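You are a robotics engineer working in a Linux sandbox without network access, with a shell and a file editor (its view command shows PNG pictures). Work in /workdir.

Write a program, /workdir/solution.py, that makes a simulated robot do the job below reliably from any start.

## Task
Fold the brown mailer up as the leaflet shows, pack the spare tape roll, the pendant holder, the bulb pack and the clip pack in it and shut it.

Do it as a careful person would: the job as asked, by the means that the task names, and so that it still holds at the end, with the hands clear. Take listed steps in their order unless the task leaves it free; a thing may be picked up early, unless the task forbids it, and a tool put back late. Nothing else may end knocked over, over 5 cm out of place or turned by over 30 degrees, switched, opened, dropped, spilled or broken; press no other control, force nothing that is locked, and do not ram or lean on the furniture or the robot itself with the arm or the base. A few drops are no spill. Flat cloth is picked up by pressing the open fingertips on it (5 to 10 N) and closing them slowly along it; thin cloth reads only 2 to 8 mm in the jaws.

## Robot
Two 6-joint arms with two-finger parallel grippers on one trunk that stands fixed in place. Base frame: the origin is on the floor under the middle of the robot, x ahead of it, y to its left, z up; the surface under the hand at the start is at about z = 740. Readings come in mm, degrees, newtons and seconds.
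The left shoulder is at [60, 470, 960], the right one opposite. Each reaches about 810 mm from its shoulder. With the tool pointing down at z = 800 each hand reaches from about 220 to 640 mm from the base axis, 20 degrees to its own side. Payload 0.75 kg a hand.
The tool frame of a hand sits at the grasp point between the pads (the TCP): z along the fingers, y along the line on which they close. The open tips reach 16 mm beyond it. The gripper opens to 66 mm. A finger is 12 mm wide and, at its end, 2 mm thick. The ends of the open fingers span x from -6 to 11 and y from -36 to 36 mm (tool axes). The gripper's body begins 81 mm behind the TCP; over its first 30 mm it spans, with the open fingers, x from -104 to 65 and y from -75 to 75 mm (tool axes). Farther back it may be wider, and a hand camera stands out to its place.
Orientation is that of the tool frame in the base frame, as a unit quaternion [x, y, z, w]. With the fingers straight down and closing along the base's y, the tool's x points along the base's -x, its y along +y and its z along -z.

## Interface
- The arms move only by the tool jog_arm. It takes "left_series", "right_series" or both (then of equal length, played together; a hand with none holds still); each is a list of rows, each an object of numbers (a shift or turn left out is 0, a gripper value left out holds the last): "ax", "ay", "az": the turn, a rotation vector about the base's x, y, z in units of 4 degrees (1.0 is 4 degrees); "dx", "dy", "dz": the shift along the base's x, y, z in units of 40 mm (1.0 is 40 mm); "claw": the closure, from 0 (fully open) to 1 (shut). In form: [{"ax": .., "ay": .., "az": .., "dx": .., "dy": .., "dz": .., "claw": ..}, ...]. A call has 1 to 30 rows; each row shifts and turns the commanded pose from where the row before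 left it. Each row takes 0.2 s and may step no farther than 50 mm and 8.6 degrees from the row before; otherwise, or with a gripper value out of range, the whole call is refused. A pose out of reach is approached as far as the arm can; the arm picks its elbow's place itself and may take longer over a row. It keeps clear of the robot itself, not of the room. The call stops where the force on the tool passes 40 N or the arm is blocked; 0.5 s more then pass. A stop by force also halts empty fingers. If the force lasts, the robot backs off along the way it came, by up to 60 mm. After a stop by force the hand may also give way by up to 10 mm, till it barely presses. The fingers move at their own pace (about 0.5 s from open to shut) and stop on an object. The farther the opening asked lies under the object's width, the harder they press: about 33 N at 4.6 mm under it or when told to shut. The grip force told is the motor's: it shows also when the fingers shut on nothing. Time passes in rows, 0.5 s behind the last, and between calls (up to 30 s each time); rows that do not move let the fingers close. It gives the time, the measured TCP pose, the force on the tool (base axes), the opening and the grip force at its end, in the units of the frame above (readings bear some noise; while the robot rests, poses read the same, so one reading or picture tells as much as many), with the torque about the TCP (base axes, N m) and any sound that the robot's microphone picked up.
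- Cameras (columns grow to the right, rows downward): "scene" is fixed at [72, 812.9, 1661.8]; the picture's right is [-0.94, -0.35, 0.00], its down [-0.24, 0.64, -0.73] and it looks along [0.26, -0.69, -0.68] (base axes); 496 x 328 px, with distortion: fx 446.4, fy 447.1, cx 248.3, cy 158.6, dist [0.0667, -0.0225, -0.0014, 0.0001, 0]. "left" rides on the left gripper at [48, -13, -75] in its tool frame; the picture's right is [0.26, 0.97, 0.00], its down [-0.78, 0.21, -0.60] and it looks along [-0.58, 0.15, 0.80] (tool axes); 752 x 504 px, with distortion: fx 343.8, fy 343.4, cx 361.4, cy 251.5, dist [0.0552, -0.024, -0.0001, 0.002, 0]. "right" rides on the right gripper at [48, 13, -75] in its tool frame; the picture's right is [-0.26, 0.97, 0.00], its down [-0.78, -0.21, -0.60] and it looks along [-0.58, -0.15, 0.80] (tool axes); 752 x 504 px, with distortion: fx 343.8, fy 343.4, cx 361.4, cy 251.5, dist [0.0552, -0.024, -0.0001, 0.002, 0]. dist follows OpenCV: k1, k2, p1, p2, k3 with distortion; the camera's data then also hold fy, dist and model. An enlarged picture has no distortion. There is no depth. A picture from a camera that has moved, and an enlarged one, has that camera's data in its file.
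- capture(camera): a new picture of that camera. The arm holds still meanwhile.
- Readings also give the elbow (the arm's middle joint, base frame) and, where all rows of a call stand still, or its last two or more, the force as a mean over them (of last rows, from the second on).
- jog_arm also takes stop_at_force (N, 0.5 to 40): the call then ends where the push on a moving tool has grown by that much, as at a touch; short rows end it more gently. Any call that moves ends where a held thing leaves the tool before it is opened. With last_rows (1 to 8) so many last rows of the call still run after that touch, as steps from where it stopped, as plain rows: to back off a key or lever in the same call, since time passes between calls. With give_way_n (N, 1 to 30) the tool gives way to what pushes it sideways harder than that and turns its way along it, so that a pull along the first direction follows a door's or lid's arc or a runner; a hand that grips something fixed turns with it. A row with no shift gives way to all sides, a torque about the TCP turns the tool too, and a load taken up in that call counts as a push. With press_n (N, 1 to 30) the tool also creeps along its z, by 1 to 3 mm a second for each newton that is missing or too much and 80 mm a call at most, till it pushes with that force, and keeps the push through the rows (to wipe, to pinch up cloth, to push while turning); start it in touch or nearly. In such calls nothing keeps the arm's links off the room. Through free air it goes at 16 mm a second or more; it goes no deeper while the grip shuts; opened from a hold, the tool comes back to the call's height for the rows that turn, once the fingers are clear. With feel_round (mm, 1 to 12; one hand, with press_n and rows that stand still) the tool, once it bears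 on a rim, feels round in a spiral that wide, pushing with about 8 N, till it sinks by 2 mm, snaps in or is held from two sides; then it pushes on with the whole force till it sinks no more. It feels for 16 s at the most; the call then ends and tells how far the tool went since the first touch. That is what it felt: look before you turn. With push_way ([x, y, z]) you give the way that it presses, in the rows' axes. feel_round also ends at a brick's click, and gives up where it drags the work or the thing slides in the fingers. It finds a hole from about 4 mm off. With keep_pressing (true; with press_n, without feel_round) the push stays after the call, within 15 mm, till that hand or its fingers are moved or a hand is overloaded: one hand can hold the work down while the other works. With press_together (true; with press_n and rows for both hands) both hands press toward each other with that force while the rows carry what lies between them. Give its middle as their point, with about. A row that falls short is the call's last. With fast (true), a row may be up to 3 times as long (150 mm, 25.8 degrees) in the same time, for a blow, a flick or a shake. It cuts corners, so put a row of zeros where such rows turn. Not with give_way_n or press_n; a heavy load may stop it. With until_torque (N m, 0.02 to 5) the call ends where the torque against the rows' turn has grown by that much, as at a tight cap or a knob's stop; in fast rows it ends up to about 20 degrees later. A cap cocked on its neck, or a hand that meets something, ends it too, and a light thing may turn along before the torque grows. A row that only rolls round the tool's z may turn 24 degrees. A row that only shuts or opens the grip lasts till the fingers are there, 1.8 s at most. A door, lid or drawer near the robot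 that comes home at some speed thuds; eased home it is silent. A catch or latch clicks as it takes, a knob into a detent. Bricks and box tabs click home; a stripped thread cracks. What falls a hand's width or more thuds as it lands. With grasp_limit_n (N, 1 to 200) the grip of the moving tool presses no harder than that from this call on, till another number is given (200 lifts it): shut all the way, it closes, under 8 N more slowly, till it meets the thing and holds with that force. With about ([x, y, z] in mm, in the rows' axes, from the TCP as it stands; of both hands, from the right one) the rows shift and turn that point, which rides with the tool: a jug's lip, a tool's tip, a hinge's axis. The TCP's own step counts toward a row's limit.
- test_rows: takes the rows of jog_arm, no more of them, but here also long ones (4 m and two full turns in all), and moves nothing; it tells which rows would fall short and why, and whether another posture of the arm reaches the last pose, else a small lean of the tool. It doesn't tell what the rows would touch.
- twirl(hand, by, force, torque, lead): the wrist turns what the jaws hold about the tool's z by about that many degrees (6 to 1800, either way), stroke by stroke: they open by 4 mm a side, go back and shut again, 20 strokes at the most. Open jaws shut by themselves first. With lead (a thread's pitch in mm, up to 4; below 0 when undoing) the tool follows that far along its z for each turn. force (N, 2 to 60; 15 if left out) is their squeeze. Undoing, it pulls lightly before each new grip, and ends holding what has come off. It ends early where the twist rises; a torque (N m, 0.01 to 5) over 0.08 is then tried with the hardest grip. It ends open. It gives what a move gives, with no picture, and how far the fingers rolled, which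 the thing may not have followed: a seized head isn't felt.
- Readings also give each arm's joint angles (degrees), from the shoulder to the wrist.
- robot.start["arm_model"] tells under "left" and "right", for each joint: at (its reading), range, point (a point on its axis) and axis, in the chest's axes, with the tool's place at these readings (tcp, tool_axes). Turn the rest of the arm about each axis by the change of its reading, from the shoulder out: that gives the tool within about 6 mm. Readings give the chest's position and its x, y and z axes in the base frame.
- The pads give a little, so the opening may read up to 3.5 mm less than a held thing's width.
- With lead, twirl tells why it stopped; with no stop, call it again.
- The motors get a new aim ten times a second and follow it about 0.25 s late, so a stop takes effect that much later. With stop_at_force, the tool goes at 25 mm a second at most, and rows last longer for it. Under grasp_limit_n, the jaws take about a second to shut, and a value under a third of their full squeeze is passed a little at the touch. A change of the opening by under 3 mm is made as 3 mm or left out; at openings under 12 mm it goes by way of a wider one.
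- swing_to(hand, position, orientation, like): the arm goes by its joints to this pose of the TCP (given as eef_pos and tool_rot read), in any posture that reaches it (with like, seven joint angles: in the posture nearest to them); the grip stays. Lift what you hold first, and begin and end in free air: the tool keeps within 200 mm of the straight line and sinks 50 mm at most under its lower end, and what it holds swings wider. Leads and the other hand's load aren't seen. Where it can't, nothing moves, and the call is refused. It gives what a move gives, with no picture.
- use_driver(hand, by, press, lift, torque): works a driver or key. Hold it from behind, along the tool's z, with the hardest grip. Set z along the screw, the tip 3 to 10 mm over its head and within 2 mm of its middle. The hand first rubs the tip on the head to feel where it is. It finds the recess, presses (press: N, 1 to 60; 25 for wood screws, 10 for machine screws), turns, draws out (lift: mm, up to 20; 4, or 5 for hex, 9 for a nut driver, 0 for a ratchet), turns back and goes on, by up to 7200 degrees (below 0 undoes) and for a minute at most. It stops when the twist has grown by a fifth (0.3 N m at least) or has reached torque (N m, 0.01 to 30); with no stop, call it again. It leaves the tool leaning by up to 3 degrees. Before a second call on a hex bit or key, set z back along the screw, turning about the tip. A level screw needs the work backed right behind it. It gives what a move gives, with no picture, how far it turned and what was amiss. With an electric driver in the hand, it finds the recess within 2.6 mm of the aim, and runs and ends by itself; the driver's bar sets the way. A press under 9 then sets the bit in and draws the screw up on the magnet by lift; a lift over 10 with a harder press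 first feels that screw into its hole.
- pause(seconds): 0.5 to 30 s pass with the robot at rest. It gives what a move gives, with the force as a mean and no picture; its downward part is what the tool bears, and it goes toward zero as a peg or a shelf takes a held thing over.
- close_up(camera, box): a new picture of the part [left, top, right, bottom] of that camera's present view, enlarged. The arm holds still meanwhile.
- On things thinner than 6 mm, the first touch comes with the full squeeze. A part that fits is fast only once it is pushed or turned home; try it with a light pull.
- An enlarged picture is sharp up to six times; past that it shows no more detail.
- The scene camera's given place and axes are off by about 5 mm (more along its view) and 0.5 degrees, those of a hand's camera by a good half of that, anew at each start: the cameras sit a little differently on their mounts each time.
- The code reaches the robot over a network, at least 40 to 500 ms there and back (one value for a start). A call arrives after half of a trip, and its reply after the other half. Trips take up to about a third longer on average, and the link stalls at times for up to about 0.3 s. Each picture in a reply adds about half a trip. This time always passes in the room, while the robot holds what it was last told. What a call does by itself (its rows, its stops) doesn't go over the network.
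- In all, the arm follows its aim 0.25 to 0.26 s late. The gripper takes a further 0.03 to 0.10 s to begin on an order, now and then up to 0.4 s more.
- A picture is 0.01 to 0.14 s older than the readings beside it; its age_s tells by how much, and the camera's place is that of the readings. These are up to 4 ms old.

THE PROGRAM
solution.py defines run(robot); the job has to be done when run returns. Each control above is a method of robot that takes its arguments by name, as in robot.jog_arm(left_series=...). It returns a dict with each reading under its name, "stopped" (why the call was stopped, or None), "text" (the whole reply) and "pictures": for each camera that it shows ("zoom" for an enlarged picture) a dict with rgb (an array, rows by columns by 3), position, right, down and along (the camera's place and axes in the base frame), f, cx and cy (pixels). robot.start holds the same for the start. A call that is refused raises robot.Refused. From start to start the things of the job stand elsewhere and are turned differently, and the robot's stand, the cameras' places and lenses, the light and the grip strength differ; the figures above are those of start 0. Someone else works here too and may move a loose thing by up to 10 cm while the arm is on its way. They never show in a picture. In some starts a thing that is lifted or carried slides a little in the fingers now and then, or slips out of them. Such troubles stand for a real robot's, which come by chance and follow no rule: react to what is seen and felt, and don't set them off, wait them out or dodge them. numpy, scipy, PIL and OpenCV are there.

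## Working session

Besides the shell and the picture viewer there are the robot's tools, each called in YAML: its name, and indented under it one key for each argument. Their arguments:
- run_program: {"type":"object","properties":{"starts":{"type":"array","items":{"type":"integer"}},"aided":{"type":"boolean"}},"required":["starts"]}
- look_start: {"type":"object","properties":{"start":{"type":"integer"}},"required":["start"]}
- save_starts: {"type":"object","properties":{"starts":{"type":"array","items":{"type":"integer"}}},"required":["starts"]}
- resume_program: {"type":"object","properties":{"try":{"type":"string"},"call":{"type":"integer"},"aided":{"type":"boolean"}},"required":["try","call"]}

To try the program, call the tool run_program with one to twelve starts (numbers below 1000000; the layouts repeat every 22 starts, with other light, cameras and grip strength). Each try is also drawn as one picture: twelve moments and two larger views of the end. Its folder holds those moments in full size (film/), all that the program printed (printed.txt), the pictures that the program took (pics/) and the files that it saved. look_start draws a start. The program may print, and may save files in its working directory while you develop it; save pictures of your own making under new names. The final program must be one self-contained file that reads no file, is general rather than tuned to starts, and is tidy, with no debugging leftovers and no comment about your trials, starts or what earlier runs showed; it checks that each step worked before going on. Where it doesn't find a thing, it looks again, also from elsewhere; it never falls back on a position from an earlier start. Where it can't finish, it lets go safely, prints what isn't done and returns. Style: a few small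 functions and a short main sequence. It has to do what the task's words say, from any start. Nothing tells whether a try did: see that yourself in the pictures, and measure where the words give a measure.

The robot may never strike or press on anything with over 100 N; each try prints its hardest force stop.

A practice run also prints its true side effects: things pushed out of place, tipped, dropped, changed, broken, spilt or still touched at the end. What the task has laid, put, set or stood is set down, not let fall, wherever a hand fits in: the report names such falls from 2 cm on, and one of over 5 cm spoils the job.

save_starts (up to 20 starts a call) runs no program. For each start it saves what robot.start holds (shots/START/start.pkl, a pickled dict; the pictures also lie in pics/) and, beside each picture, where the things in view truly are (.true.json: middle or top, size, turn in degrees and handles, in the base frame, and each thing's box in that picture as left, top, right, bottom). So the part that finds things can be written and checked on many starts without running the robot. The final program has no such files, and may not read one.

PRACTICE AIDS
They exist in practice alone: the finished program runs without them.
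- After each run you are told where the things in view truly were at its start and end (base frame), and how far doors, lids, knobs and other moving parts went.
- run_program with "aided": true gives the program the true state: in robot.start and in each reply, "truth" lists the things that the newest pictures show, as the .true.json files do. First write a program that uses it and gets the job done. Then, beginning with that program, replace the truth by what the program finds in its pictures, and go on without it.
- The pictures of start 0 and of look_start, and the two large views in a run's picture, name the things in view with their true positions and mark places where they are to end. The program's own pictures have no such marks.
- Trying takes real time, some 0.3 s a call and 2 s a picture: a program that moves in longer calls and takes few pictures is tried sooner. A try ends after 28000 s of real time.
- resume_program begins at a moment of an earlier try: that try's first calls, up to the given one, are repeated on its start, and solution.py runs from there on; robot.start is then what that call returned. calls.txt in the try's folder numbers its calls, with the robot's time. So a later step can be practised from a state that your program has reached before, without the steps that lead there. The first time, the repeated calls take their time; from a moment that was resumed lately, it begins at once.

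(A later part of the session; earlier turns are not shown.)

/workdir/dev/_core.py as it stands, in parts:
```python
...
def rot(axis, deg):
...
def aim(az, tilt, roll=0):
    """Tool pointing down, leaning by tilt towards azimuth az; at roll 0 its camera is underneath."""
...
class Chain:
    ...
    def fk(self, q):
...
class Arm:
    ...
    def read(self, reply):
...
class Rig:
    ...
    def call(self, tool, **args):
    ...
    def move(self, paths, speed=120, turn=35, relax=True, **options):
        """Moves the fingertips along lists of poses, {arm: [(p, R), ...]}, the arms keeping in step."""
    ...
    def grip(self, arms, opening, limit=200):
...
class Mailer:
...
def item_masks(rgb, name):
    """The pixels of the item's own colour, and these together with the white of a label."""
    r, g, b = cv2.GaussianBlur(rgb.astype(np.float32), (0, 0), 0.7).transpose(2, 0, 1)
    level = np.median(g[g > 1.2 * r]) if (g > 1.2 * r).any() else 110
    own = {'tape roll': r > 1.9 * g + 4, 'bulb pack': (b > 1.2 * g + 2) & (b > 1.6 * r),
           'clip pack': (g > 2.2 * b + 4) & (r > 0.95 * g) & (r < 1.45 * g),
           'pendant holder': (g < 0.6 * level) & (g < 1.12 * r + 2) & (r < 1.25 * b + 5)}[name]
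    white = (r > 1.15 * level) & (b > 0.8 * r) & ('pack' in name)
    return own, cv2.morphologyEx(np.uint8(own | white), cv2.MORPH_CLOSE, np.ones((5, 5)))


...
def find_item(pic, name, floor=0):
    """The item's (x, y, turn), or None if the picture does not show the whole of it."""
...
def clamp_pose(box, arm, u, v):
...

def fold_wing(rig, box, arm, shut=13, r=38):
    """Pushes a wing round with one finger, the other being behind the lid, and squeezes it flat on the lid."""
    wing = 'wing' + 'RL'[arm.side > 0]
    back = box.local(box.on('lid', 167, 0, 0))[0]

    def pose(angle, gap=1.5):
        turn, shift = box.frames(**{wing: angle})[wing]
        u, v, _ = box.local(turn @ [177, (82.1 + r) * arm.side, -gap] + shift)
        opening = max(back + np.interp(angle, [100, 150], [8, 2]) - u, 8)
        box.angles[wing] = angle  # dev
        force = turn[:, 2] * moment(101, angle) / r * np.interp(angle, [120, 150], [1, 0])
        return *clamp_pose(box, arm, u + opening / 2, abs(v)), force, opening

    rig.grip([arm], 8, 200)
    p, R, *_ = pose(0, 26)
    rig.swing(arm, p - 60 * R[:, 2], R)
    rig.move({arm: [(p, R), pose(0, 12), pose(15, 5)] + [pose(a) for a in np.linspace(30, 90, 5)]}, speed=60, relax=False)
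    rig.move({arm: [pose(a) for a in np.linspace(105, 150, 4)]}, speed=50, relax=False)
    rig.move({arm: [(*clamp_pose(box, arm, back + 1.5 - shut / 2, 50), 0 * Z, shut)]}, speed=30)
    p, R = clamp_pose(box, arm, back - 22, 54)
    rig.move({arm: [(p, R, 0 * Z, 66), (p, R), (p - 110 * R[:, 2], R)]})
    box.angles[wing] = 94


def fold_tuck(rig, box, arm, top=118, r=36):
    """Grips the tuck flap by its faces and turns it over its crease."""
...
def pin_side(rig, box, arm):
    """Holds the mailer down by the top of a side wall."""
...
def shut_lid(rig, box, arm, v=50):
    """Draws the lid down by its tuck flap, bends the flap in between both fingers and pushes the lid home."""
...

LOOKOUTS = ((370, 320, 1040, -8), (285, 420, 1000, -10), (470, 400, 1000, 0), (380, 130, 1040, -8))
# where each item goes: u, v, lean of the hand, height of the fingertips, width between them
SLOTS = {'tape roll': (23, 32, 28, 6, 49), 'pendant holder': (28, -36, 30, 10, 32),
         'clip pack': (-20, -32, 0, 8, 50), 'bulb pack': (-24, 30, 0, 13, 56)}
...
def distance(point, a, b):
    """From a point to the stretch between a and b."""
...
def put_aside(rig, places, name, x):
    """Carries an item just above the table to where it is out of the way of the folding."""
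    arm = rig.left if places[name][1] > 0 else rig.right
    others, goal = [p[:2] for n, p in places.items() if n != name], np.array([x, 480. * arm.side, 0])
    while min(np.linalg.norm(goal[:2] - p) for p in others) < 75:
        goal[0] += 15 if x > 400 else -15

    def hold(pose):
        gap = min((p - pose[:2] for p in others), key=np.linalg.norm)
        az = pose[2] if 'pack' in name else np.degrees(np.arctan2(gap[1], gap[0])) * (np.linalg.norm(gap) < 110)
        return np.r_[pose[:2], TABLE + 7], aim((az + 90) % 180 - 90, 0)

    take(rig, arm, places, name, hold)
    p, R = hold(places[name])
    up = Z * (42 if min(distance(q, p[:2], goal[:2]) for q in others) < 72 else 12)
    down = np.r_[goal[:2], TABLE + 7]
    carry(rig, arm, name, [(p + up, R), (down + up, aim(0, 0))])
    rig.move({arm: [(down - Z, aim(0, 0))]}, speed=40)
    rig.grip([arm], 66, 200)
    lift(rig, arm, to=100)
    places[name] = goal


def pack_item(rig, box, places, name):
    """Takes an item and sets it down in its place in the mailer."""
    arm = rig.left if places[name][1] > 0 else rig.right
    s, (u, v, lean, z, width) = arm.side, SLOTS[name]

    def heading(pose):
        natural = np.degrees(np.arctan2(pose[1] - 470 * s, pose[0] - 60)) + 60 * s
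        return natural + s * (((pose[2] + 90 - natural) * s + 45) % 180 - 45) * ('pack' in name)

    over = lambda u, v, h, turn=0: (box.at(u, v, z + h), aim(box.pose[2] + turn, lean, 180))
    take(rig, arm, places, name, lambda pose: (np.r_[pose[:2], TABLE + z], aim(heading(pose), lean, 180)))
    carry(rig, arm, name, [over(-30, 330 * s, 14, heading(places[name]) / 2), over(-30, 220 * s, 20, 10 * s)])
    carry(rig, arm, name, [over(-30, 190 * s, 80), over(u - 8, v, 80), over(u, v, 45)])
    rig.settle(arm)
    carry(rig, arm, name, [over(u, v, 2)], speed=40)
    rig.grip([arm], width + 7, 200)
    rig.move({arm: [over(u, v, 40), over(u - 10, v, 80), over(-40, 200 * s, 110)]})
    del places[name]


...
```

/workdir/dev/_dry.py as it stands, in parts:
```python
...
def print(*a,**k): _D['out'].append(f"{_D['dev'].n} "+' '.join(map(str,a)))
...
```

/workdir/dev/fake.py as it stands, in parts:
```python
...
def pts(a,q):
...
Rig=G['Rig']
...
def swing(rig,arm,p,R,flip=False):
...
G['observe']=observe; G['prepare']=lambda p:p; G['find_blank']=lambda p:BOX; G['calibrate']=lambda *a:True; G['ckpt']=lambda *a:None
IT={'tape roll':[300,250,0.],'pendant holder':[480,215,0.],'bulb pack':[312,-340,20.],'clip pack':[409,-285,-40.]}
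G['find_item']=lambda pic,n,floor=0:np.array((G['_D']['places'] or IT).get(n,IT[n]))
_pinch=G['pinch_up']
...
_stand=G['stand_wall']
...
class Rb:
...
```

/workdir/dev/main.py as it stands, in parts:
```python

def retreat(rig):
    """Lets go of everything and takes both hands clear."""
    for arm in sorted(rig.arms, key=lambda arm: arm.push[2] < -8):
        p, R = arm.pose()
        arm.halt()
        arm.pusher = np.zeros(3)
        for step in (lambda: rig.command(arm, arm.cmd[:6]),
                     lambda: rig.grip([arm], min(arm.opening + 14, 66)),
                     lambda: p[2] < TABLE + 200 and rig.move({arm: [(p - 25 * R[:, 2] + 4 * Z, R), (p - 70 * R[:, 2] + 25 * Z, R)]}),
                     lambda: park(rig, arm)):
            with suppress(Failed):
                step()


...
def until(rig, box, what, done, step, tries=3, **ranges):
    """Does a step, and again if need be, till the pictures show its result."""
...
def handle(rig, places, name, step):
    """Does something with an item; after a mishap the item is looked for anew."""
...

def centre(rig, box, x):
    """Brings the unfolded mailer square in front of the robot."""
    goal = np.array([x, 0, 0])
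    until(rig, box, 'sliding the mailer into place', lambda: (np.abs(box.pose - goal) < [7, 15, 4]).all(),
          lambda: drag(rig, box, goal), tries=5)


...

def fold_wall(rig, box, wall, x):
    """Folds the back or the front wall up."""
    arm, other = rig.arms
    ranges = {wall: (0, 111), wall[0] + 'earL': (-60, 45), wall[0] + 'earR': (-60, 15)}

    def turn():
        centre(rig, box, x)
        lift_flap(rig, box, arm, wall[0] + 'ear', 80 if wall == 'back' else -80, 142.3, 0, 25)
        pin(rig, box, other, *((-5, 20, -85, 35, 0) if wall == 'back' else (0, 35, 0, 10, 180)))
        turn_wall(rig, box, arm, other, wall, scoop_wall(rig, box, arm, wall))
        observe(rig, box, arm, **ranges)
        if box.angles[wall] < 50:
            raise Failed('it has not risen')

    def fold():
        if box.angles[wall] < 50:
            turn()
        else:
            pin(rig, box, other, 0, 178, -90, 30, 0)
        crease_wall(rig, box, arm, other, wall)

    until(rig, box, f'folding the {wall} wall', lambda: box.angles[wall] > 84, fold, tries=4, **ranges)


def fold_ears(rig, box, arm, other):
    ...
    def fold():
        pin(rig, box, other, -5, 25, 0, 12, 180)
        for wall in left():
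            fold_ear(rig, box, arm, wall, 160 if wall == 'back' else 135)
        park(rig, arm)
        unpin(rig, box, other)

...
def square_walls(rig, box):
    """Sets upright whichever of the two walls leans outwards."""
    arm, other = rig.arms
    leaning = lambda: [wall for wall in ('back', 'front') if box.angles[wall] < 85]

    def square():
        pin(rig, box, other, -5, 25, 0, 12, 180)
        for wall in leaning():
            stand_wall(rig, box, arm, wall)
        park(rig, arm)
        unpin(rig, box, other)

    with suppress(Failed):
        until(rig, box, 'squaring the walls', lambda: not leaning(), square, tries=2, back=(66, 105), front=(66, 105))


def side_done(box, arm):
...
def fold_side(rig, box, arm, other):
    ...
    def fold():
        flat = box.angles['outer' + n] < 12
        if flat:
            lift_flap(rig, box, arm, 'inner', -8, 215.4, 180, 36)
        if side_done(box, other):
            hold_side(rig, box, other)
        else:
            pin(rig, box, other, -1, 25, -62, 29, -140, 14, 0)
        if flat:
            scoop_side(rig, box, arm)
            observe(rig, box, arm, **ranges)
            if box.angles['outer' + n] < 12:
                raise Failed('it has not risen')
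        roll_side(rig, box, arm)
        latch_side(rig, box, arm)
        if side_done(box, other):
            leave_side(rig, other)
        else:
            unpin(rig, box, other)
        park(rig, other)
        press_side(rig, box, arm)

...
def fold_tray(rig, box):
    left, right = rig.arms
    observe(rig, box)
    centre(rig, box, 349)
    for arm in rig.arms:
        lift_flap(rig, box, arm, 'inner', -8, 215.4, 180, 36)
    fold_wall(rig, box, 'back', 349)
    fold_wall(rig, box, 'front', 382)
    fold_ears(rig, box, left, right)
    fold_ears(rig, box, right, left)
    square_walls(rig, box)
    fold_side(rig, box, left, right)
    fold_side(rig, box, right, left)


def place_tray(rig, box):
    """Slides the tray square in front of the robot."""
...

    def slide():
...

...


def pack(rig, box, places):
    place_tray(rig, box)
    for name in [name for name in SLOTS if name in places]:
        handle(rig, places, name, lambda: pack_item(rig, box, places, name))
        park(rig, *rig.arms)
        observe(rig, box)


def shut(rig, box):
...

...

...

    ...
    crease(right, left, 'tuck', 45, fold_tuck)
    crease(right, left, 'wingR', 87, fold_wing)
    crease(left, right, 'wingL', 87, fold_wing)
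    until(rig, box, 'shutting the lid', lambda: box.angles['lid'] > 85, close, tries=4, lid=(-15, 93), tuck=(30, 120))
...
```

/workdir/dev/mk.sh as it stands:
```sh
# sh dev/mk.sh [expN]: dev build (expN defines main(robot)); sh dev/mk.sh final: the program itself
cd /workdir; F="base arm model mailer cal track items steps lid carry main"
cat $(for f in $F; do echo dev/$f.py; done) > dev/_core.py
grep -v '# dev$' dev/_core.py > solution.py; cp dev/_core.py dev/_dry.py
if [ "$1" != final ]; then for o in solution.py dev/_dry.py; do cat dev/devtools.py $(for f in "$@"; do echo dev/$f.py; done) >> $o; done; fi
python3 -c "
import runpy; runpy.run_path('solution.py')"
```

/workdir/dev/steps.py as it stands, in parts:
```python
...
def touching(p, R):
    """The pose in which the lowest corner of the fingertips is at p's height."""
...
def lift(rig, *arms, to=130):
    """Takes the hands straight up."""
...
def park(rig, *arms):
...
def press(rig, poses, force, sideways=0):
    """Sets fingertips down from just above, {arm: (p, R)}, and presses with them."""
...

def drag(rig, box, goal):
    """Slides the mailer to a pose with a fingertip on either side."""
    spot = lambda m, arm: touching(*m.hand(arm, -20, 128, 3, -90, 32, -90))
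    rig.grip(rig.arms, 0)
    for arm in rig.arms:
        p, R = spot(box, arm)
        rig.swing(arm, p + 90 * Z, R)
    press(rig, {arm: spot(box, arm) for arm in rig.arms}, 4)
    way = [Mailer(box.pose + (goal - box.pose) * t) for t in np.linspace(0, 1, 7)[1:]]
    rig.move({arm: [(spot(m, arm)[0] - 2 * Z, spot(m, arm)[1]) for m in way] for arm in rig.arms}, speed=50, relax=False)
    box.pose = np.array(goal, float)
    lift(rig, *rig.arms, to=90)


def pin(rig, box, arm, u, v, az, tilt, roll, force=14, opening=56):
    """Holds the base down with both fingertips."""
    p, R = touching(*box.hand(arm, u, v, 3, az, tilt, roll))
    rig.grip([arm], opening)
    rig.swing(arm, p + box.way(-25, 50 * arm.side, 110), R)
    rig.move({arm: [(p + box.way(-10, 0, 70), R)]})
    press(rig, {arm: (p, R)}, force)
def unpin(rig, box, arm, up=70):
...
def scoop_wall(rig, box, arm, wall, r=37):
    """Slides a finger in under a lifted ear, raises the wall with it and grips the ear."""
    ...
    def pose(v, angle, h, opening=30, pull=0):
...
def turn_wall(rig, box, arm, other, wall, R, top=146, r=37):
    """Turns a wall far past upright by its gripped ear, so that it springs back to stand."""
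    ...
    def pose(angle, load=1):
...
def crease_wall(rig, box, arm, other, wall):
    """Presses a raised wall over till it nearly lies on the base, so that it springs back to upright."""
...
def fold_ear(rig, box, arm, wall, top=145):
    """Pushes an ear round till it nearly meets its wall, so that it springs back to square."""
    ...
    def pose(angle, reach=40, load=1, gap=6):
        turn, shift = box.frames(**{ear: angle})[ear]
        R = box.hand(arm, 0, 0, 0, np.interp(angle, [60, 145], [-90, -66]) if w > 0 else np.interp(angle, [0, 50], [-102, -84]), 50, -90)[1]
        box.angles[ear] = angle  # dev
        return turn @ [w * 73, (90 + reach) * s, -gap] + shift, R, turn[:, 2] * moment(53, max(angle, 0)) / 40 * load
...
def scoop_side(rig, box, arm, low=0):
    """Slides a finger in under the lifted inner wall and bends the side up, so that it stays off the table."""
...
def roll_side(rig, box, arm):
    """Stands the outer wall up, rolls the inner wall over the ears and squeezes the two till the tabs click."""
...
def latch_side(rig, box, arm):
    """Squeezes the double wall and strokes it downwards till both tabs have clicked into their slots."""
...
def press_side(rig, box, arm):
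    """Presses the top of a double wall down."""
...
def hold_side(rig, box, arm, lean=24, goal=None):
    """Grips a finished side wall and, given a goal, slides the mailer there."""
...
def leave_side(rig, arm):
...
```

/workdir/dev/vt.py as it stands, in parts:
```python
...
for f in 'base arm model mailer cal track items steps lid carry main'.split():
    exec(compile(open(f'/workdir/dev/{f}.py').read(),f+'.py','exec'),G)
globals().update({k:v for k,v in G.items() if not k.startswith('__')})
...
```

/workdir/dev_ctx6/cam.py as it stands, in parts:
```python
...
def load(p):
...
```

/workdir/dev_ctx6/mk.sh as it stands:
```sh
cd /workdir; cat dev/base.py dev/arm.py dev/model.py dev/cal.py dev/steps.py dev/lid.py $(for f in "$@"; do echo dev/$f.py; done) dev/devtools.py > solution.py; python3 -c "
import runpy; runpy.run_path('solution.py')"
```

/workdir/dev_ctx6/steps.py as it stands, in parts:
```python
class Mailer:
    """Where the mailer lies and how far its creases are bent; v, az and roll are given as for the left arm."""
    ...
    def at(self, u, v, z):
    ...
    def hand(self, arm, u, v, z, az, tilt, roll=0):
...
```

View /workdir/v/a.png

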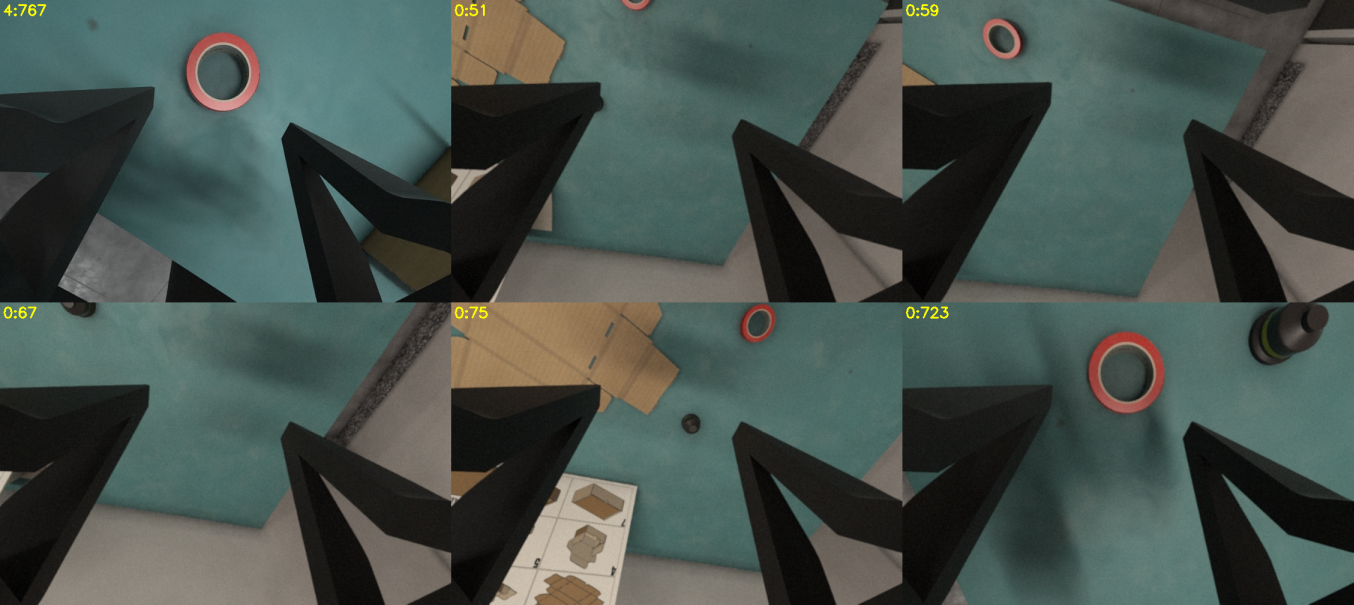

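```bash
cd /workdir && python3 - <<'E'
import re
def sub(f,a,b):
    s=open(f'dev/{f}.py').read(); assert a in s,(f,a); open(f'dev/{f}.py','w').write(s.replace(a,b))
sub('items',"'tape roll': r > 1.9 * g + 4, 'bulb pack': (b > 1.2 * g + 2) & (b > 1.6 * r),","'tape roll': (r > 1.25 * g + 4) & (r - g > 2.5 * (g - b)), 'bulb pack': (b > 1.17 * g + 2) & (b > 1.4 * r),")
s=open('dev/steps.py').read(); i=s.index('def drag('); j=s.index('def pin(')
s=s[:i]+'''def drag(rig, box, goal):
    """Slides the mailer to a pose with a fingertip on either side."""
    u = {arm: np.clip(328 - box.at(0, 120 * arm.side, 0)[0], -20, 50) for arm in rig.arms}
    spot = lambda m, arm, z=1: touching(m.at(u[arm], 120 * arm.side, z), aim(-90 * arm.side, 25, -90 * arm.side))
    rig.grip(rig.arms, 0)
    for arm in rig.arms:
        rig.swing(arm, *spot(box, arm, 90))
    press(rig, {arm: spot(box, arm, 3) for arm in rig.arms}, 4)
    way = [Mailer(box.pose + (goal - box.pose) * t) for t in np.linspace(0, 1, 7)[1:]]
    rig.move({arm: [spot(m, arm) for m in way] for arm in rig.arms}, speed=50, relax=False)
    box.pose = np.array(goal, float)
    for _ in range(2):
        lag = {arm: (spot(box, arm)[0] - arm.pose()[0]) * [1, 1, 0] for arm in rig.arms}
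        rig.move({arm: [(arm.pose(arm.goal)[0] + lag[arm].clip(-12, 12), spot(box, arm)[1])] for arm in rig.arms},
                 speed=20, relax=False)
    rig.move({arm: [spot(box, arm)] for arm in rig.arms})
    lift(rig, *rig.arms, to=90)


'''+s[j:]
s=s.replace("""        R = box.hand(arm, 0, 0, 0, np.interp(angle, [60, 145], [-90, -66]) if w > 0 else np.interp(angle, [0, 50], [-102, -84]), 50, -90)[1]
""","""        az = np.interp(angle, [40, 145], [-90, -70]) if w > 0 else np.interp(angle, [0, 50], [-102, -84])
        R = rot(box.way(0, 1), -12 * (w > 0)) @ box.hand(arm, 0, 0, 0, az, 50, -90)[1]
""")
open('dev/steps.py','w').write(s)
sub('lid',"def fold_wing(rig, box, arm, shut=13, r=38):","def fold_wing(rig, box, arm, r=38):")
sub('lid',"""    rig.move({arm: [(*clamp_pose(box, arm, back + 1.5 - shut / 2, 50), 0 * Z, shut)]}, speed=30)
""","""    rig.move({arm: [(*clamp_pose(box, arm, back - 2, 50), 0 * Z, 0)]}, speed=30)
    rig.call('pause', seconds=1)
""")
sub('lid',"box.angles[wing] = 94","box.angles[wing] = 96")
sub('main',"'wingR', 87","'wingR', 90"); sub('main',"'wingL', 87","'wingL', 90")
sub('main',"160 if wall == 'back' else 135","156 if wall == 'back' else 152")
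sub('main',"if box.angles[wall] < 85]","if box.angles[wall] < 88]")
sub('carry',"((370, 320, 1040, -8), (285, 420, 1000, -10), (470, 400, 1000, 0), (380, 130, 1040, -8))","((310, 290, 1050, -8), (430, 270, 1050, -8), (285, 450, 1000, -10), (470, 430, 1000, 0), (380, 110, 1040, -8))")
sub('carry',"[over(-30, 330 * s, 14, heading(places[name]) / 2), over(-30, 220 * s, 20, 10 * s)]","[over(u - 10, 330 * s, 14, heading(places[name]) / 2), over(u - 10, 220 * s, 20, 10 * s)]")
sub('carry',"[over(-30, 190 * s, 80), over(u - 8, v, 80), over(u, v, 45)]","[over(u - 10, 180 * s, 78), over(u - 10, v, 78), over(u, v, 45)]")
E
cat > dev/scan.py <<'E'
"""reach/platform margins of each step over mailer poses"""
import sys; src=open('/workdir/dev/fake.py').read().split('rb=Rb()')[0]; names=sys.argv[1:]; exec(src)
M=[99]
def check(rig,qs):
    for a,q in qs.items():
        P=pts(a,q); M[0]=min(M[0],np.maximum(P[:,0]-188,P[:,2]-843).min())
        lim=np.minimum(q[:6]-a.true.range[:,0],a.true.range[:,1]-q[:6]); k=lim.argmin()
        if lim[k]<J[0]: J[:]=lim[k],k
        W[0]=max(W[0],np.linalg.norm(a.nominal.fk(q[:6])[2][4]-a.nominal.points[1]))
rig=Rig(Rb()); L,R=rig.arms; g=type('g',(),G); rig.robot.rows=0
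side={k+s:89 for k in('outer','top','inner','bear','fear') for s in'LR'}; up=dict(back=90,front=90)
def wall(b,w): g.pin(rig,b,R,*((-5,20,-85,35,0) if w=='back' else (0,35,0,10,180))); g.turn_wall(rig,b,L,R,w,g.scoop_wall(rig,b,L,w)); g.crease_wall(rig,b,L,R,w)
def pk(b,n): g.pack_item(rig,b,{n:np.array(IT[n])},n)
S={'pinchI':(349,{},lambda b:[_pinch(rig,b,a,-8,215.4,180,36) for a in(L,R)]),'pinchB':(349,{},lambda b:_pinch(rig,b,L,80,142.3,0,25)),'back':(349,{},lambda b:wall(b,'back')),
'pinchF':(382,{},lambda b:_pinch(rig,b,L,-80,142.3,0,25)),'front':(382,{},lambda b:wall(b,'front')),
'ears':(378,up,lambda b:[(g.pin(rig,b,o,-5,25,0,12,180),g.fold_ear(rig,b,a,'back',156),g.fold_ear(rig,b,a,'front',152),g.unpin(rig,b,o)) for a,o in((L,R),(R,L))]),
'stand':(378,up,lambda b:[_stand(rig,b,L,w) for w in('back','front')]),
'side':(378,up,lambda b:[(g.pin(rig,b,R,-1,25,-62,29,-140,14,0),g.scoop_side(rig,b,a),g.roll_side(rig,b,a),g.latch_side(rig,b,a),g.press_side(rig,b,a),g.hold_side(rig,b,a)) for a in(L,R)]),
'hold':(372,{**up,**side},lambda b:[g.hold_side(rig,b,a,38) for a in(L,R)]),
'pack':(372,{**up,**side},lambda b:[pk(b,n) for n in IT]),'tuck':(372,{**up,**side},lambda b:g.fold_tuck(rig,b,R)),
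'wing':(372,{**up,**side},lambda b:[g.fold_wing(rig,b,a) for a in(L,R)]),'shut':(372,{**up,**side,'tuck':59},lambda b:(g.pin_side(rig,b,L),g.shut_lid(rig,b,R)))}
IT.update({'tape roll':[370,480,0.],'pendant holder':[485,480,0.],'bulb pack':[370,-480,0.],'clip pack':[485,-480,0.]})
D=[(0,0,0),(-18,0,0),(18,0,0),(0,-18,0),(0,18,0),(0,0,-9),(0,0,9)]; print(' '*7,*[f'{str(d):16}' for d in D])
for n in names or S:
    x,A,f=S[n]; out=[]
    for d in D:
        M[0]=99; J=[99,0]; W=[0]; g.park(rig,L,R); b=G['Mailer'](np.add([x,0,0],d),A)
        try: f(b); out.append(f'p{M[0]:.0f} j{J[1]}:{J[0]:.0f} w{W[0]:.0f}')
        except G['Failed'] as e: out.append('X'+str(e)[4]+str(e)[-15:].replace('.',''))
    print(f'{n:7}',*[f'{o:16}' for o in out])
E
sh dev/mk.sh && python3 dev/fake.py | grep -v "latch\|hold_side" && python3 dev/scan.py
```

```text
The mailer is folded, packed and shut.
dry ok, rows 1564
  scoop_wall:850 lfinger-bearL0 lfinger-fearL-1
  crease_wall:898 lfinger-wingL-10 lfinger-lid-5
  crease_wall:901 lfinger-wingL0
  pin:805 rcam-lid-1 rrail-lid-1 rrail-wingR-1
  unpin:810 rcam-lid-1 rrail-lid0 rrail-wingR0 hands-8
  turn_wall:874 lcam-wingL-3
  fold_ear:924 lrail-innerL-6 lcam-fearL-4 hands-2 lcam-front-5 lfinger-front-8 lfinger-fearL-7 rrail-innerR-5 rcam-front-2 rcam-fearR-2 rfinger-front-5 rfinger-fearR-5
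  fold_ear:925 lrail-innerL-3 lfinger-bearL-5 lfinger-fearL-12 rfinger-bearR-4 rrail-innerR-1 rfinger-fearR-11
  roll_side:980 hands-8 lfinger-outerL-1 lfinger-topL-1 rfinger-outerR-1 rfinger-topR-1
  pack_item:1222 lfinger-topL-2 lfinger-innerL-2 rfinger-topR-2 rfinger-innerR-2
  pack_item:1223 lfinger-topL-2 lfinger-innerL-2
  fold_wing:1055 rfinger-lid-2 rfinger-wingR-2 lfinger-lid-2 lfinger-wingL-2
  fold_wing:1056 rfinger-lid-6 rfinger-wingR-6 lfinger-lid-6 lfinger-wingL-6
        (0, 0, 0)        (-18, 0, 0)      (18, 0, 0)       (0, -18, 0)      (0, 18, 0)       (0, 0, -9)       (0, 0, 9)       
pinchI  p46 j1:23 w497   p28 j1:24 w487   p64 j1:21 w507   p46 j1:20 w512   p46 j1:20 w512   p20 j1:22 w501   p20 j1:22 w501  
pinchB  p99 j1:7 w580    p99 j1:10 w569   p99 j1:2 w592    Xl429  98 754]   p99 j1:11 w566   p99 j1:2 w592    p99 j1:10 w567  
back    p44 j1:8 w562    p32 j1:12 w547   p62 j1:4 w578    p44 j1:6 w572    p44 j1:10 w554   Xl458  90 792]   p32 j5:13 w521  
pinchF  p52 j1:23 w508   p34 j1:24 w500   p70 j1:21 w517   p52 j1:20 w524   p52 j1:25 w492   p61 j1:24 w500   p30 j1:21 w518  
front   p35 j1:21 w518   p19 j1:23 w509   p36 j1:20 w528   p35 j1:24 w503   p35 j1:19 w534   p36 j1:21 w522   p2 j1:22 w517   
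ears    p27 j1:21 w518   p9 j3:21 w509    p45 j1:20 w528   p27 j1:18 w534   p27 j1:18 w534   p-3 j3:2 w525    p-3 j3:2 w524   
stand   p88 j1:37 w376   p70 j3:37 w376   p99 j1:36 w381   p88 j1:36 w379   p88 j1:39 w376   p99 j1:35 w395   p54 j3:16 w376  
side    p61 j1:30 w451   p50 j1:31 w443   p74 j1:29 w461   p61 j1:30 w467   p61 j1:28 w467   p51 j1:28 w458   p51 j1:28 w458  
hold    p28 j1:35 w420   p21 j1:36 w412   p38 j1:34 w428   p28 j1:33 w436   p28 j1:33 w436   p22 j1:33 w435   p22 j1:33 w435  
pack    p24 j1:10 w578   p14 j1:13 w570   p42 j1:7 w587    p24 j1:8 w573    p24 j1:5 w594    p23 j1:8 w585    p9 j1:9 w572    
tuck    p56 j3:11 w444   p40 j3:8 w429    p74 j3:13 w459   p56 j3:13 w434   p56 j3:9 w453    Xr387 -55 924]   p97 j1:24 w480  
wing    p99 j1:36 w444   p99 j1:38 w429   p99 j1:34 w459   p99 j1:34 w454   p99 j1:34 w454   p99 j1:30 w485   p99 j1:30 w485  
shut    p13 j1:27 w561   p5 j1:29 w549    p30 j1:26 w573   p13 j1:30 w549   p13 j1:24 w573   p18 j1:26 w544   p13 j1:25 w578  
```

```bash
cd /workdir && cat > dev/ti3.py <<'E'
"""re-run find_item on logged pictures; list misses of items that lie clear in the upper picture, and false finds"""
import sys; sys.path.insert(0,'/workdir/dev')
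from vt import *
np.set_printoptions(precision=1,suppress=True); ok=0; bad=[]
for f in sorted(glob.glob(f'/workdir/runs/{sys.argv[1]}*/items.pkl')):
    for n,name,pic,p0,t in pickle.load(open(f,'rb')):
        p=find_item(pic,name); tag=f"{f.split('start')[1].split('/')[0]}:{n}{name[0]}"
        if p is not None and (not t or np.hypot(*(p[:2]-t['centre'][:2]))>11): bad.append(f'FALSE {tag} {p}')
        elif p is None and t and 'box' in t:
            l,tp,r,b=t['box']
            if l>3 and tp>3 and r<748 and (b<135 or (l>255 and r<465 and b<330)): bad.append(f'miss {tag}')
        else: ok+=p is not None
print(ok,bad)
E
python3 dev/ti3.py 064
```

```text
74 []
```

```bash
cd /workdir && cat > dev/ed.py <<'E'
def sub(f,a,b):
    s=open(f'/workdir/dev/{f}.py').read(); assert a in s,(f,a); open(f'/workdir/dev/{f}.py','w').write(s.replace(a,b))
def swap(f,name,new):
    import re
    s=open(f'/workdir/dev/{f}.py').read(); s,n=re.subn(r'^def %s\(.*?(?=\n\n\n\S|\n?\Z)'%name,lambda m:new.strip('\n'),s,flags=re.S|re.M,count=1); assert n,(f,name); open(f'/workdir/dev/{f}.py','w').write(s)
E
python3 - <<'E'
import sys; sys.path.insert(0,'dev')
from ed import *
sub('steps',"""        az = np.interp(angle, [40, 145], [-90, -70]) if w > 0 else np.interp(angle, [0, 50], [-102, -84])
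        R = rot(box.way(0, 1), -12 * (w > 0)) @ box.hand(arm, 0, 0, 0, az, 50, -90)[1]
""","""        az = np.interp(angle, [40, 145], [-90, -70]) if w > 0 else np.interp(angle, [0, 50], [-102, -84])
        lean = -12 if w > 0 else np.interp(angle, [60, 140], [0, 12])
        R = rot(box.way(0, 1), lean) @ box.hand(arm, 0, 0, 0, az, 47, -90)[1]
""")
swap('main','centre','''
def centre(rig, box, goal, within):
    """Slides the mailer to where the arms reach it well."""
    def slide():
        if side_done(box, rig.left):
            hold_side(rig, box, rig.left, 38, goal)
            leave_side(rig, rig.left)
        else:
            drag(rig, box, goal)

    until(rig, box, 'sliding the mailer into place', lambda: (np.abs(box.pose - goal) < within).all(), slide, tries=5)
''')
swap('main','place_tray','#X#'); sub('main','#X#\n\n\n','')
sub('main',"place_tray(rig, box)","centre(rig, box, *TRAY_PLACE)")
sub('main',"def fold_wall(rig, box, wall, x):","def fold_wall(rig, box, wall, place):")
sub('main',"centre(rig, box, x)","centre(rig, box, *place)")
sub('main',"centre(rig, box, 349)","centre(rig, box, *FLAT_PLACE)")
sub('main',"'back', 349)","'back', FLAT_PLACE)"); sub('main',"'front', 382)","'front', FRONT_PLACE)")
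sub('main',"""        pin(rig, box, other, -5, 25, 0, 12, 180)
        for wall in left():""","""        centre(rig, box, *SIDE_PLACE)
        pin(rig, box, other, -5, 25, 0, 12, 180)
        for wall in left():""")
sub('main',"""        flat = box.angles['outer' + n] < 12
        if flat:
""","""        flat = box.angles['outer' + n] < 12
        if flat:
            centre(rig, box, *SIDE_PLACE)
""")
sub('main',"\n\ndef retreat(","""

# where the mailer is to lie for each part of the job (x, y, turn), and how far off it may be
FLAT_PLACE = np.array([344, 12, 1]), [11, 14, 4]
FRONT_PLACE = np.array([386, 0, -1]), [11, 18, 5]
SIDE_PLACE = np.array([388, 0, 0]), [18, 22, 7]
TRAY_PLACE = np.array([382, -3, 3]), [9, 13, 4]


def retreat(""")
sub('main',"""    for name in [name for name in SLOTS if name in places]:
        handle(rig, places, name, lambda: pack_item(rig, box, places, name))
""","""
    def step(name):
        if places[name][0] < 355 or abs(places[name][1]) < 400:
            put_aside(rig, places, name, 370)
        pack_item(rig, box, places, name)

    for name in [name for name in SLOTS if name in places]:
        handle(rig, places, name, lambda: step(name))
""")
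sub('carry',"while min(np.linalg.norm(goal[:2] - p) for p in others) < 75:\n        goal[0] += 15 if x > 400 else -15","while any(np.linalg.norm(goal[:2] - p) < 75 for p in others):\n        goal[0] += 15")
sub('carry',"gap = min((p - pose[:2] for p in others), key=np.linalg.norm)","gap = min((p - pose[:2] for p in others), key=np.linalg.norm, default=[200, 0])")
sub('carry',"42 if min(distance(q, p[:2], goal[:2]) for q in others) < 72 else 12","42 if any(distance(q, p[:2], goal[:2]) < 72 for q in others) else 12")
sub('steps',"box.pose = np.array(goal, float)\n        rig.move({arm: [pose()]}, speed=50, turn=20)","box.pose = goal * 1.0\n        rig.move({arm: [pose()]}, speed=50, turn=20)")
s=open('dev/scan.py').read()
for a,b in(("'pinchI':(349","'pinchI':((344,12,1)"),("'pinchB':(349","'pinchB':((344,12,1)"),("'back':(349","'back':((344,12,1)"),(":(382",":((386,0,-1)"),(":(378",":((388,0,0)"),(":(372",":((382,-3,3)"),("np.add([x,0,0],d)","np.add(x,d)"),("D=[(0,0,0),(-18,0,0),(18,0,0),(0,-18,0),(0,18,0),(0,0,-9),(0,0,9)]","D=[(0,0,0),(-14,-16,-6),(-14,16,6),(14,-16,-6),(14,16,6),(14,-16,6),(14,16,-6)]")): s=s.replace(a,b)
open('dev/scan.py','w').write(s)
E
sh dev/mk.sh && python3 dev/fake.py | grep -v "latch\|hold_side" && python3 dev/scan.py
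```

```text
The mailer is folded, packed and shut.
dry ok, rows 1564
  scoop_wall:850 lfinger-bearL0 lfinger-fearL-1
  crease_wall:898 lfinger-wingL-10 lfinger-lid-5
  crease_wall:901 lfinger-wingL0
  drag:789 lbody-wingL-4 lrail-lid-6 lrail-wingL-13 lfinger-wingL-4 rrail-wingR-2
  pin:805 rcam-lid-1 rrail-lid-1 rrail-wingR-1
  unpin:810 rcam-lid-1 rrail-lid0 rrail-wingR0 hands-8
  turn_wall:874 lcam-wingL-3
  fold_ear:925 lrail-innerL-2 lcam-fearL-4 hands-8 lcam-front-6 lfinger-front0 rcam-front-2 rcam-fearR-2
  fold_ear:926 lfinger-bearL-5 lrail-innerL-1 lfinger-fearL-12 rfinger-bearR-3 rfinger-fearR-10
  roll_side:981 hands-8 lfinger-outerL-1 lfinger-topL-1 rfinger-outerR-1 rfinger-topR-1
  pack_item:1223 lfinger-topL-2 lfinger-innerL-2 rfinger-topR-2 rfinger-innerR-2
  pack_item:1224 lfinger-topL-2 lfinger-innerL-2
  fold_wing:1056 rfinger-lid-2 rfinger-wingR-2 lfinger-lid-2 lfinger-wingL-2
  fold_wing:1057 rfinger-lid-6 rfinger-wingR-6 lfinger-lid-6 lfinger-wingL-6
        (0, 0, 0)        (-14, -16, -6)   (-14, 16, 6)     (14, -16, -6)    (14, 16, 6)      (14, -16, 6)     (14, 16, -6)    
pinchI  p37 j1:21 w505   p18 j1:23 w492   p14 j1:20 w513   p36 j1:21 w507   p29 j1:17 w528   p29 j1:22 w502   p36 j1:18 w523  
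pinchB  p99 j1:11 w566   p99 j1:7 w578    p99 j1:17 w537   Xl448 105 754]   p99 j1:13 w555   p99 j1:7 w579    p99 j1:9 w572   
back    p36 j1:11 w548   p18 j1:6 w571    p18 j5:10 w500   Xl456  71 785]   p33 j5:13 w525   p33 j1:13 w540   p39 j1:4 w579   
pinchF  p57 j1:22 w509   p48 j1:22 w511   p29 j1:25 w494   p76 j1:20 w525   p57 j1:23 w508   p57 j1:18 w536   p76 j1:24 w497  
front   p36 j1:21 w521   p34 j1:24 w502   p8 j1:20 w526    p36 j1:22 w517   p36 j1:17 w541   p36 j1:22 w515   p36 j1:16 w544  
ears    p36 j1:20 w524   p5 j3:10 w527    p5 j3:10 w527    p30 j1:17 w541   p30 j1:17 w542   p30 j3:14 w548   p30 j3:13 w548  
stand   p98 j1:37 w376   p99 j1:35 w392   p61 j3:25 w376   p99 j1:33 w414   p89 j3:33 w376   p89 j3:31 w380   p99 j1:35 w395  
side    p71 j1:29 w457   p52 j1:29 w460   p52 j1:28 w460   p72 j1:27 w475   p72 j1:26 w475   p72 j1:28 w481   p72 j1:27 w481  
hold    p32 j1:34 w431   p23 j1:34 w431   p18 j1:35 w421   p38 j1:32 w443   p36 j1:33 w433   p36 j1:30 w462   p38 j1:32 w446  
pack    p23 j1:9 w579    p30 j1:9 w567    p5 j1:9 w582     p53 j1:6 w579    p17 j1:4 w595    Xl429 -50 781]   Xr374  44 798]  
tuck    p79 j3:18 w463   p41 j3:7 w419    p93 j1:24 w484   p67 j3:11 w442   p99 j1:22 w507   p99 j1:23 w492   p67 j3:7 w458   
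wing    p99 j1:33 w462   p99 j1:33 w463   p99 j1:29 w487   p99 j1:29 w485   p99 j1:25 w512   p99 j1:27 w500   p99 j1:32 w470  
shut    p21 j1:26 w571   p13 j1:30 w540   p13 j1:23 w584   p37 j1:28 w559   p34 j1:13 w603   p34 j1:23 w582   p37 j1:23 w580  
```

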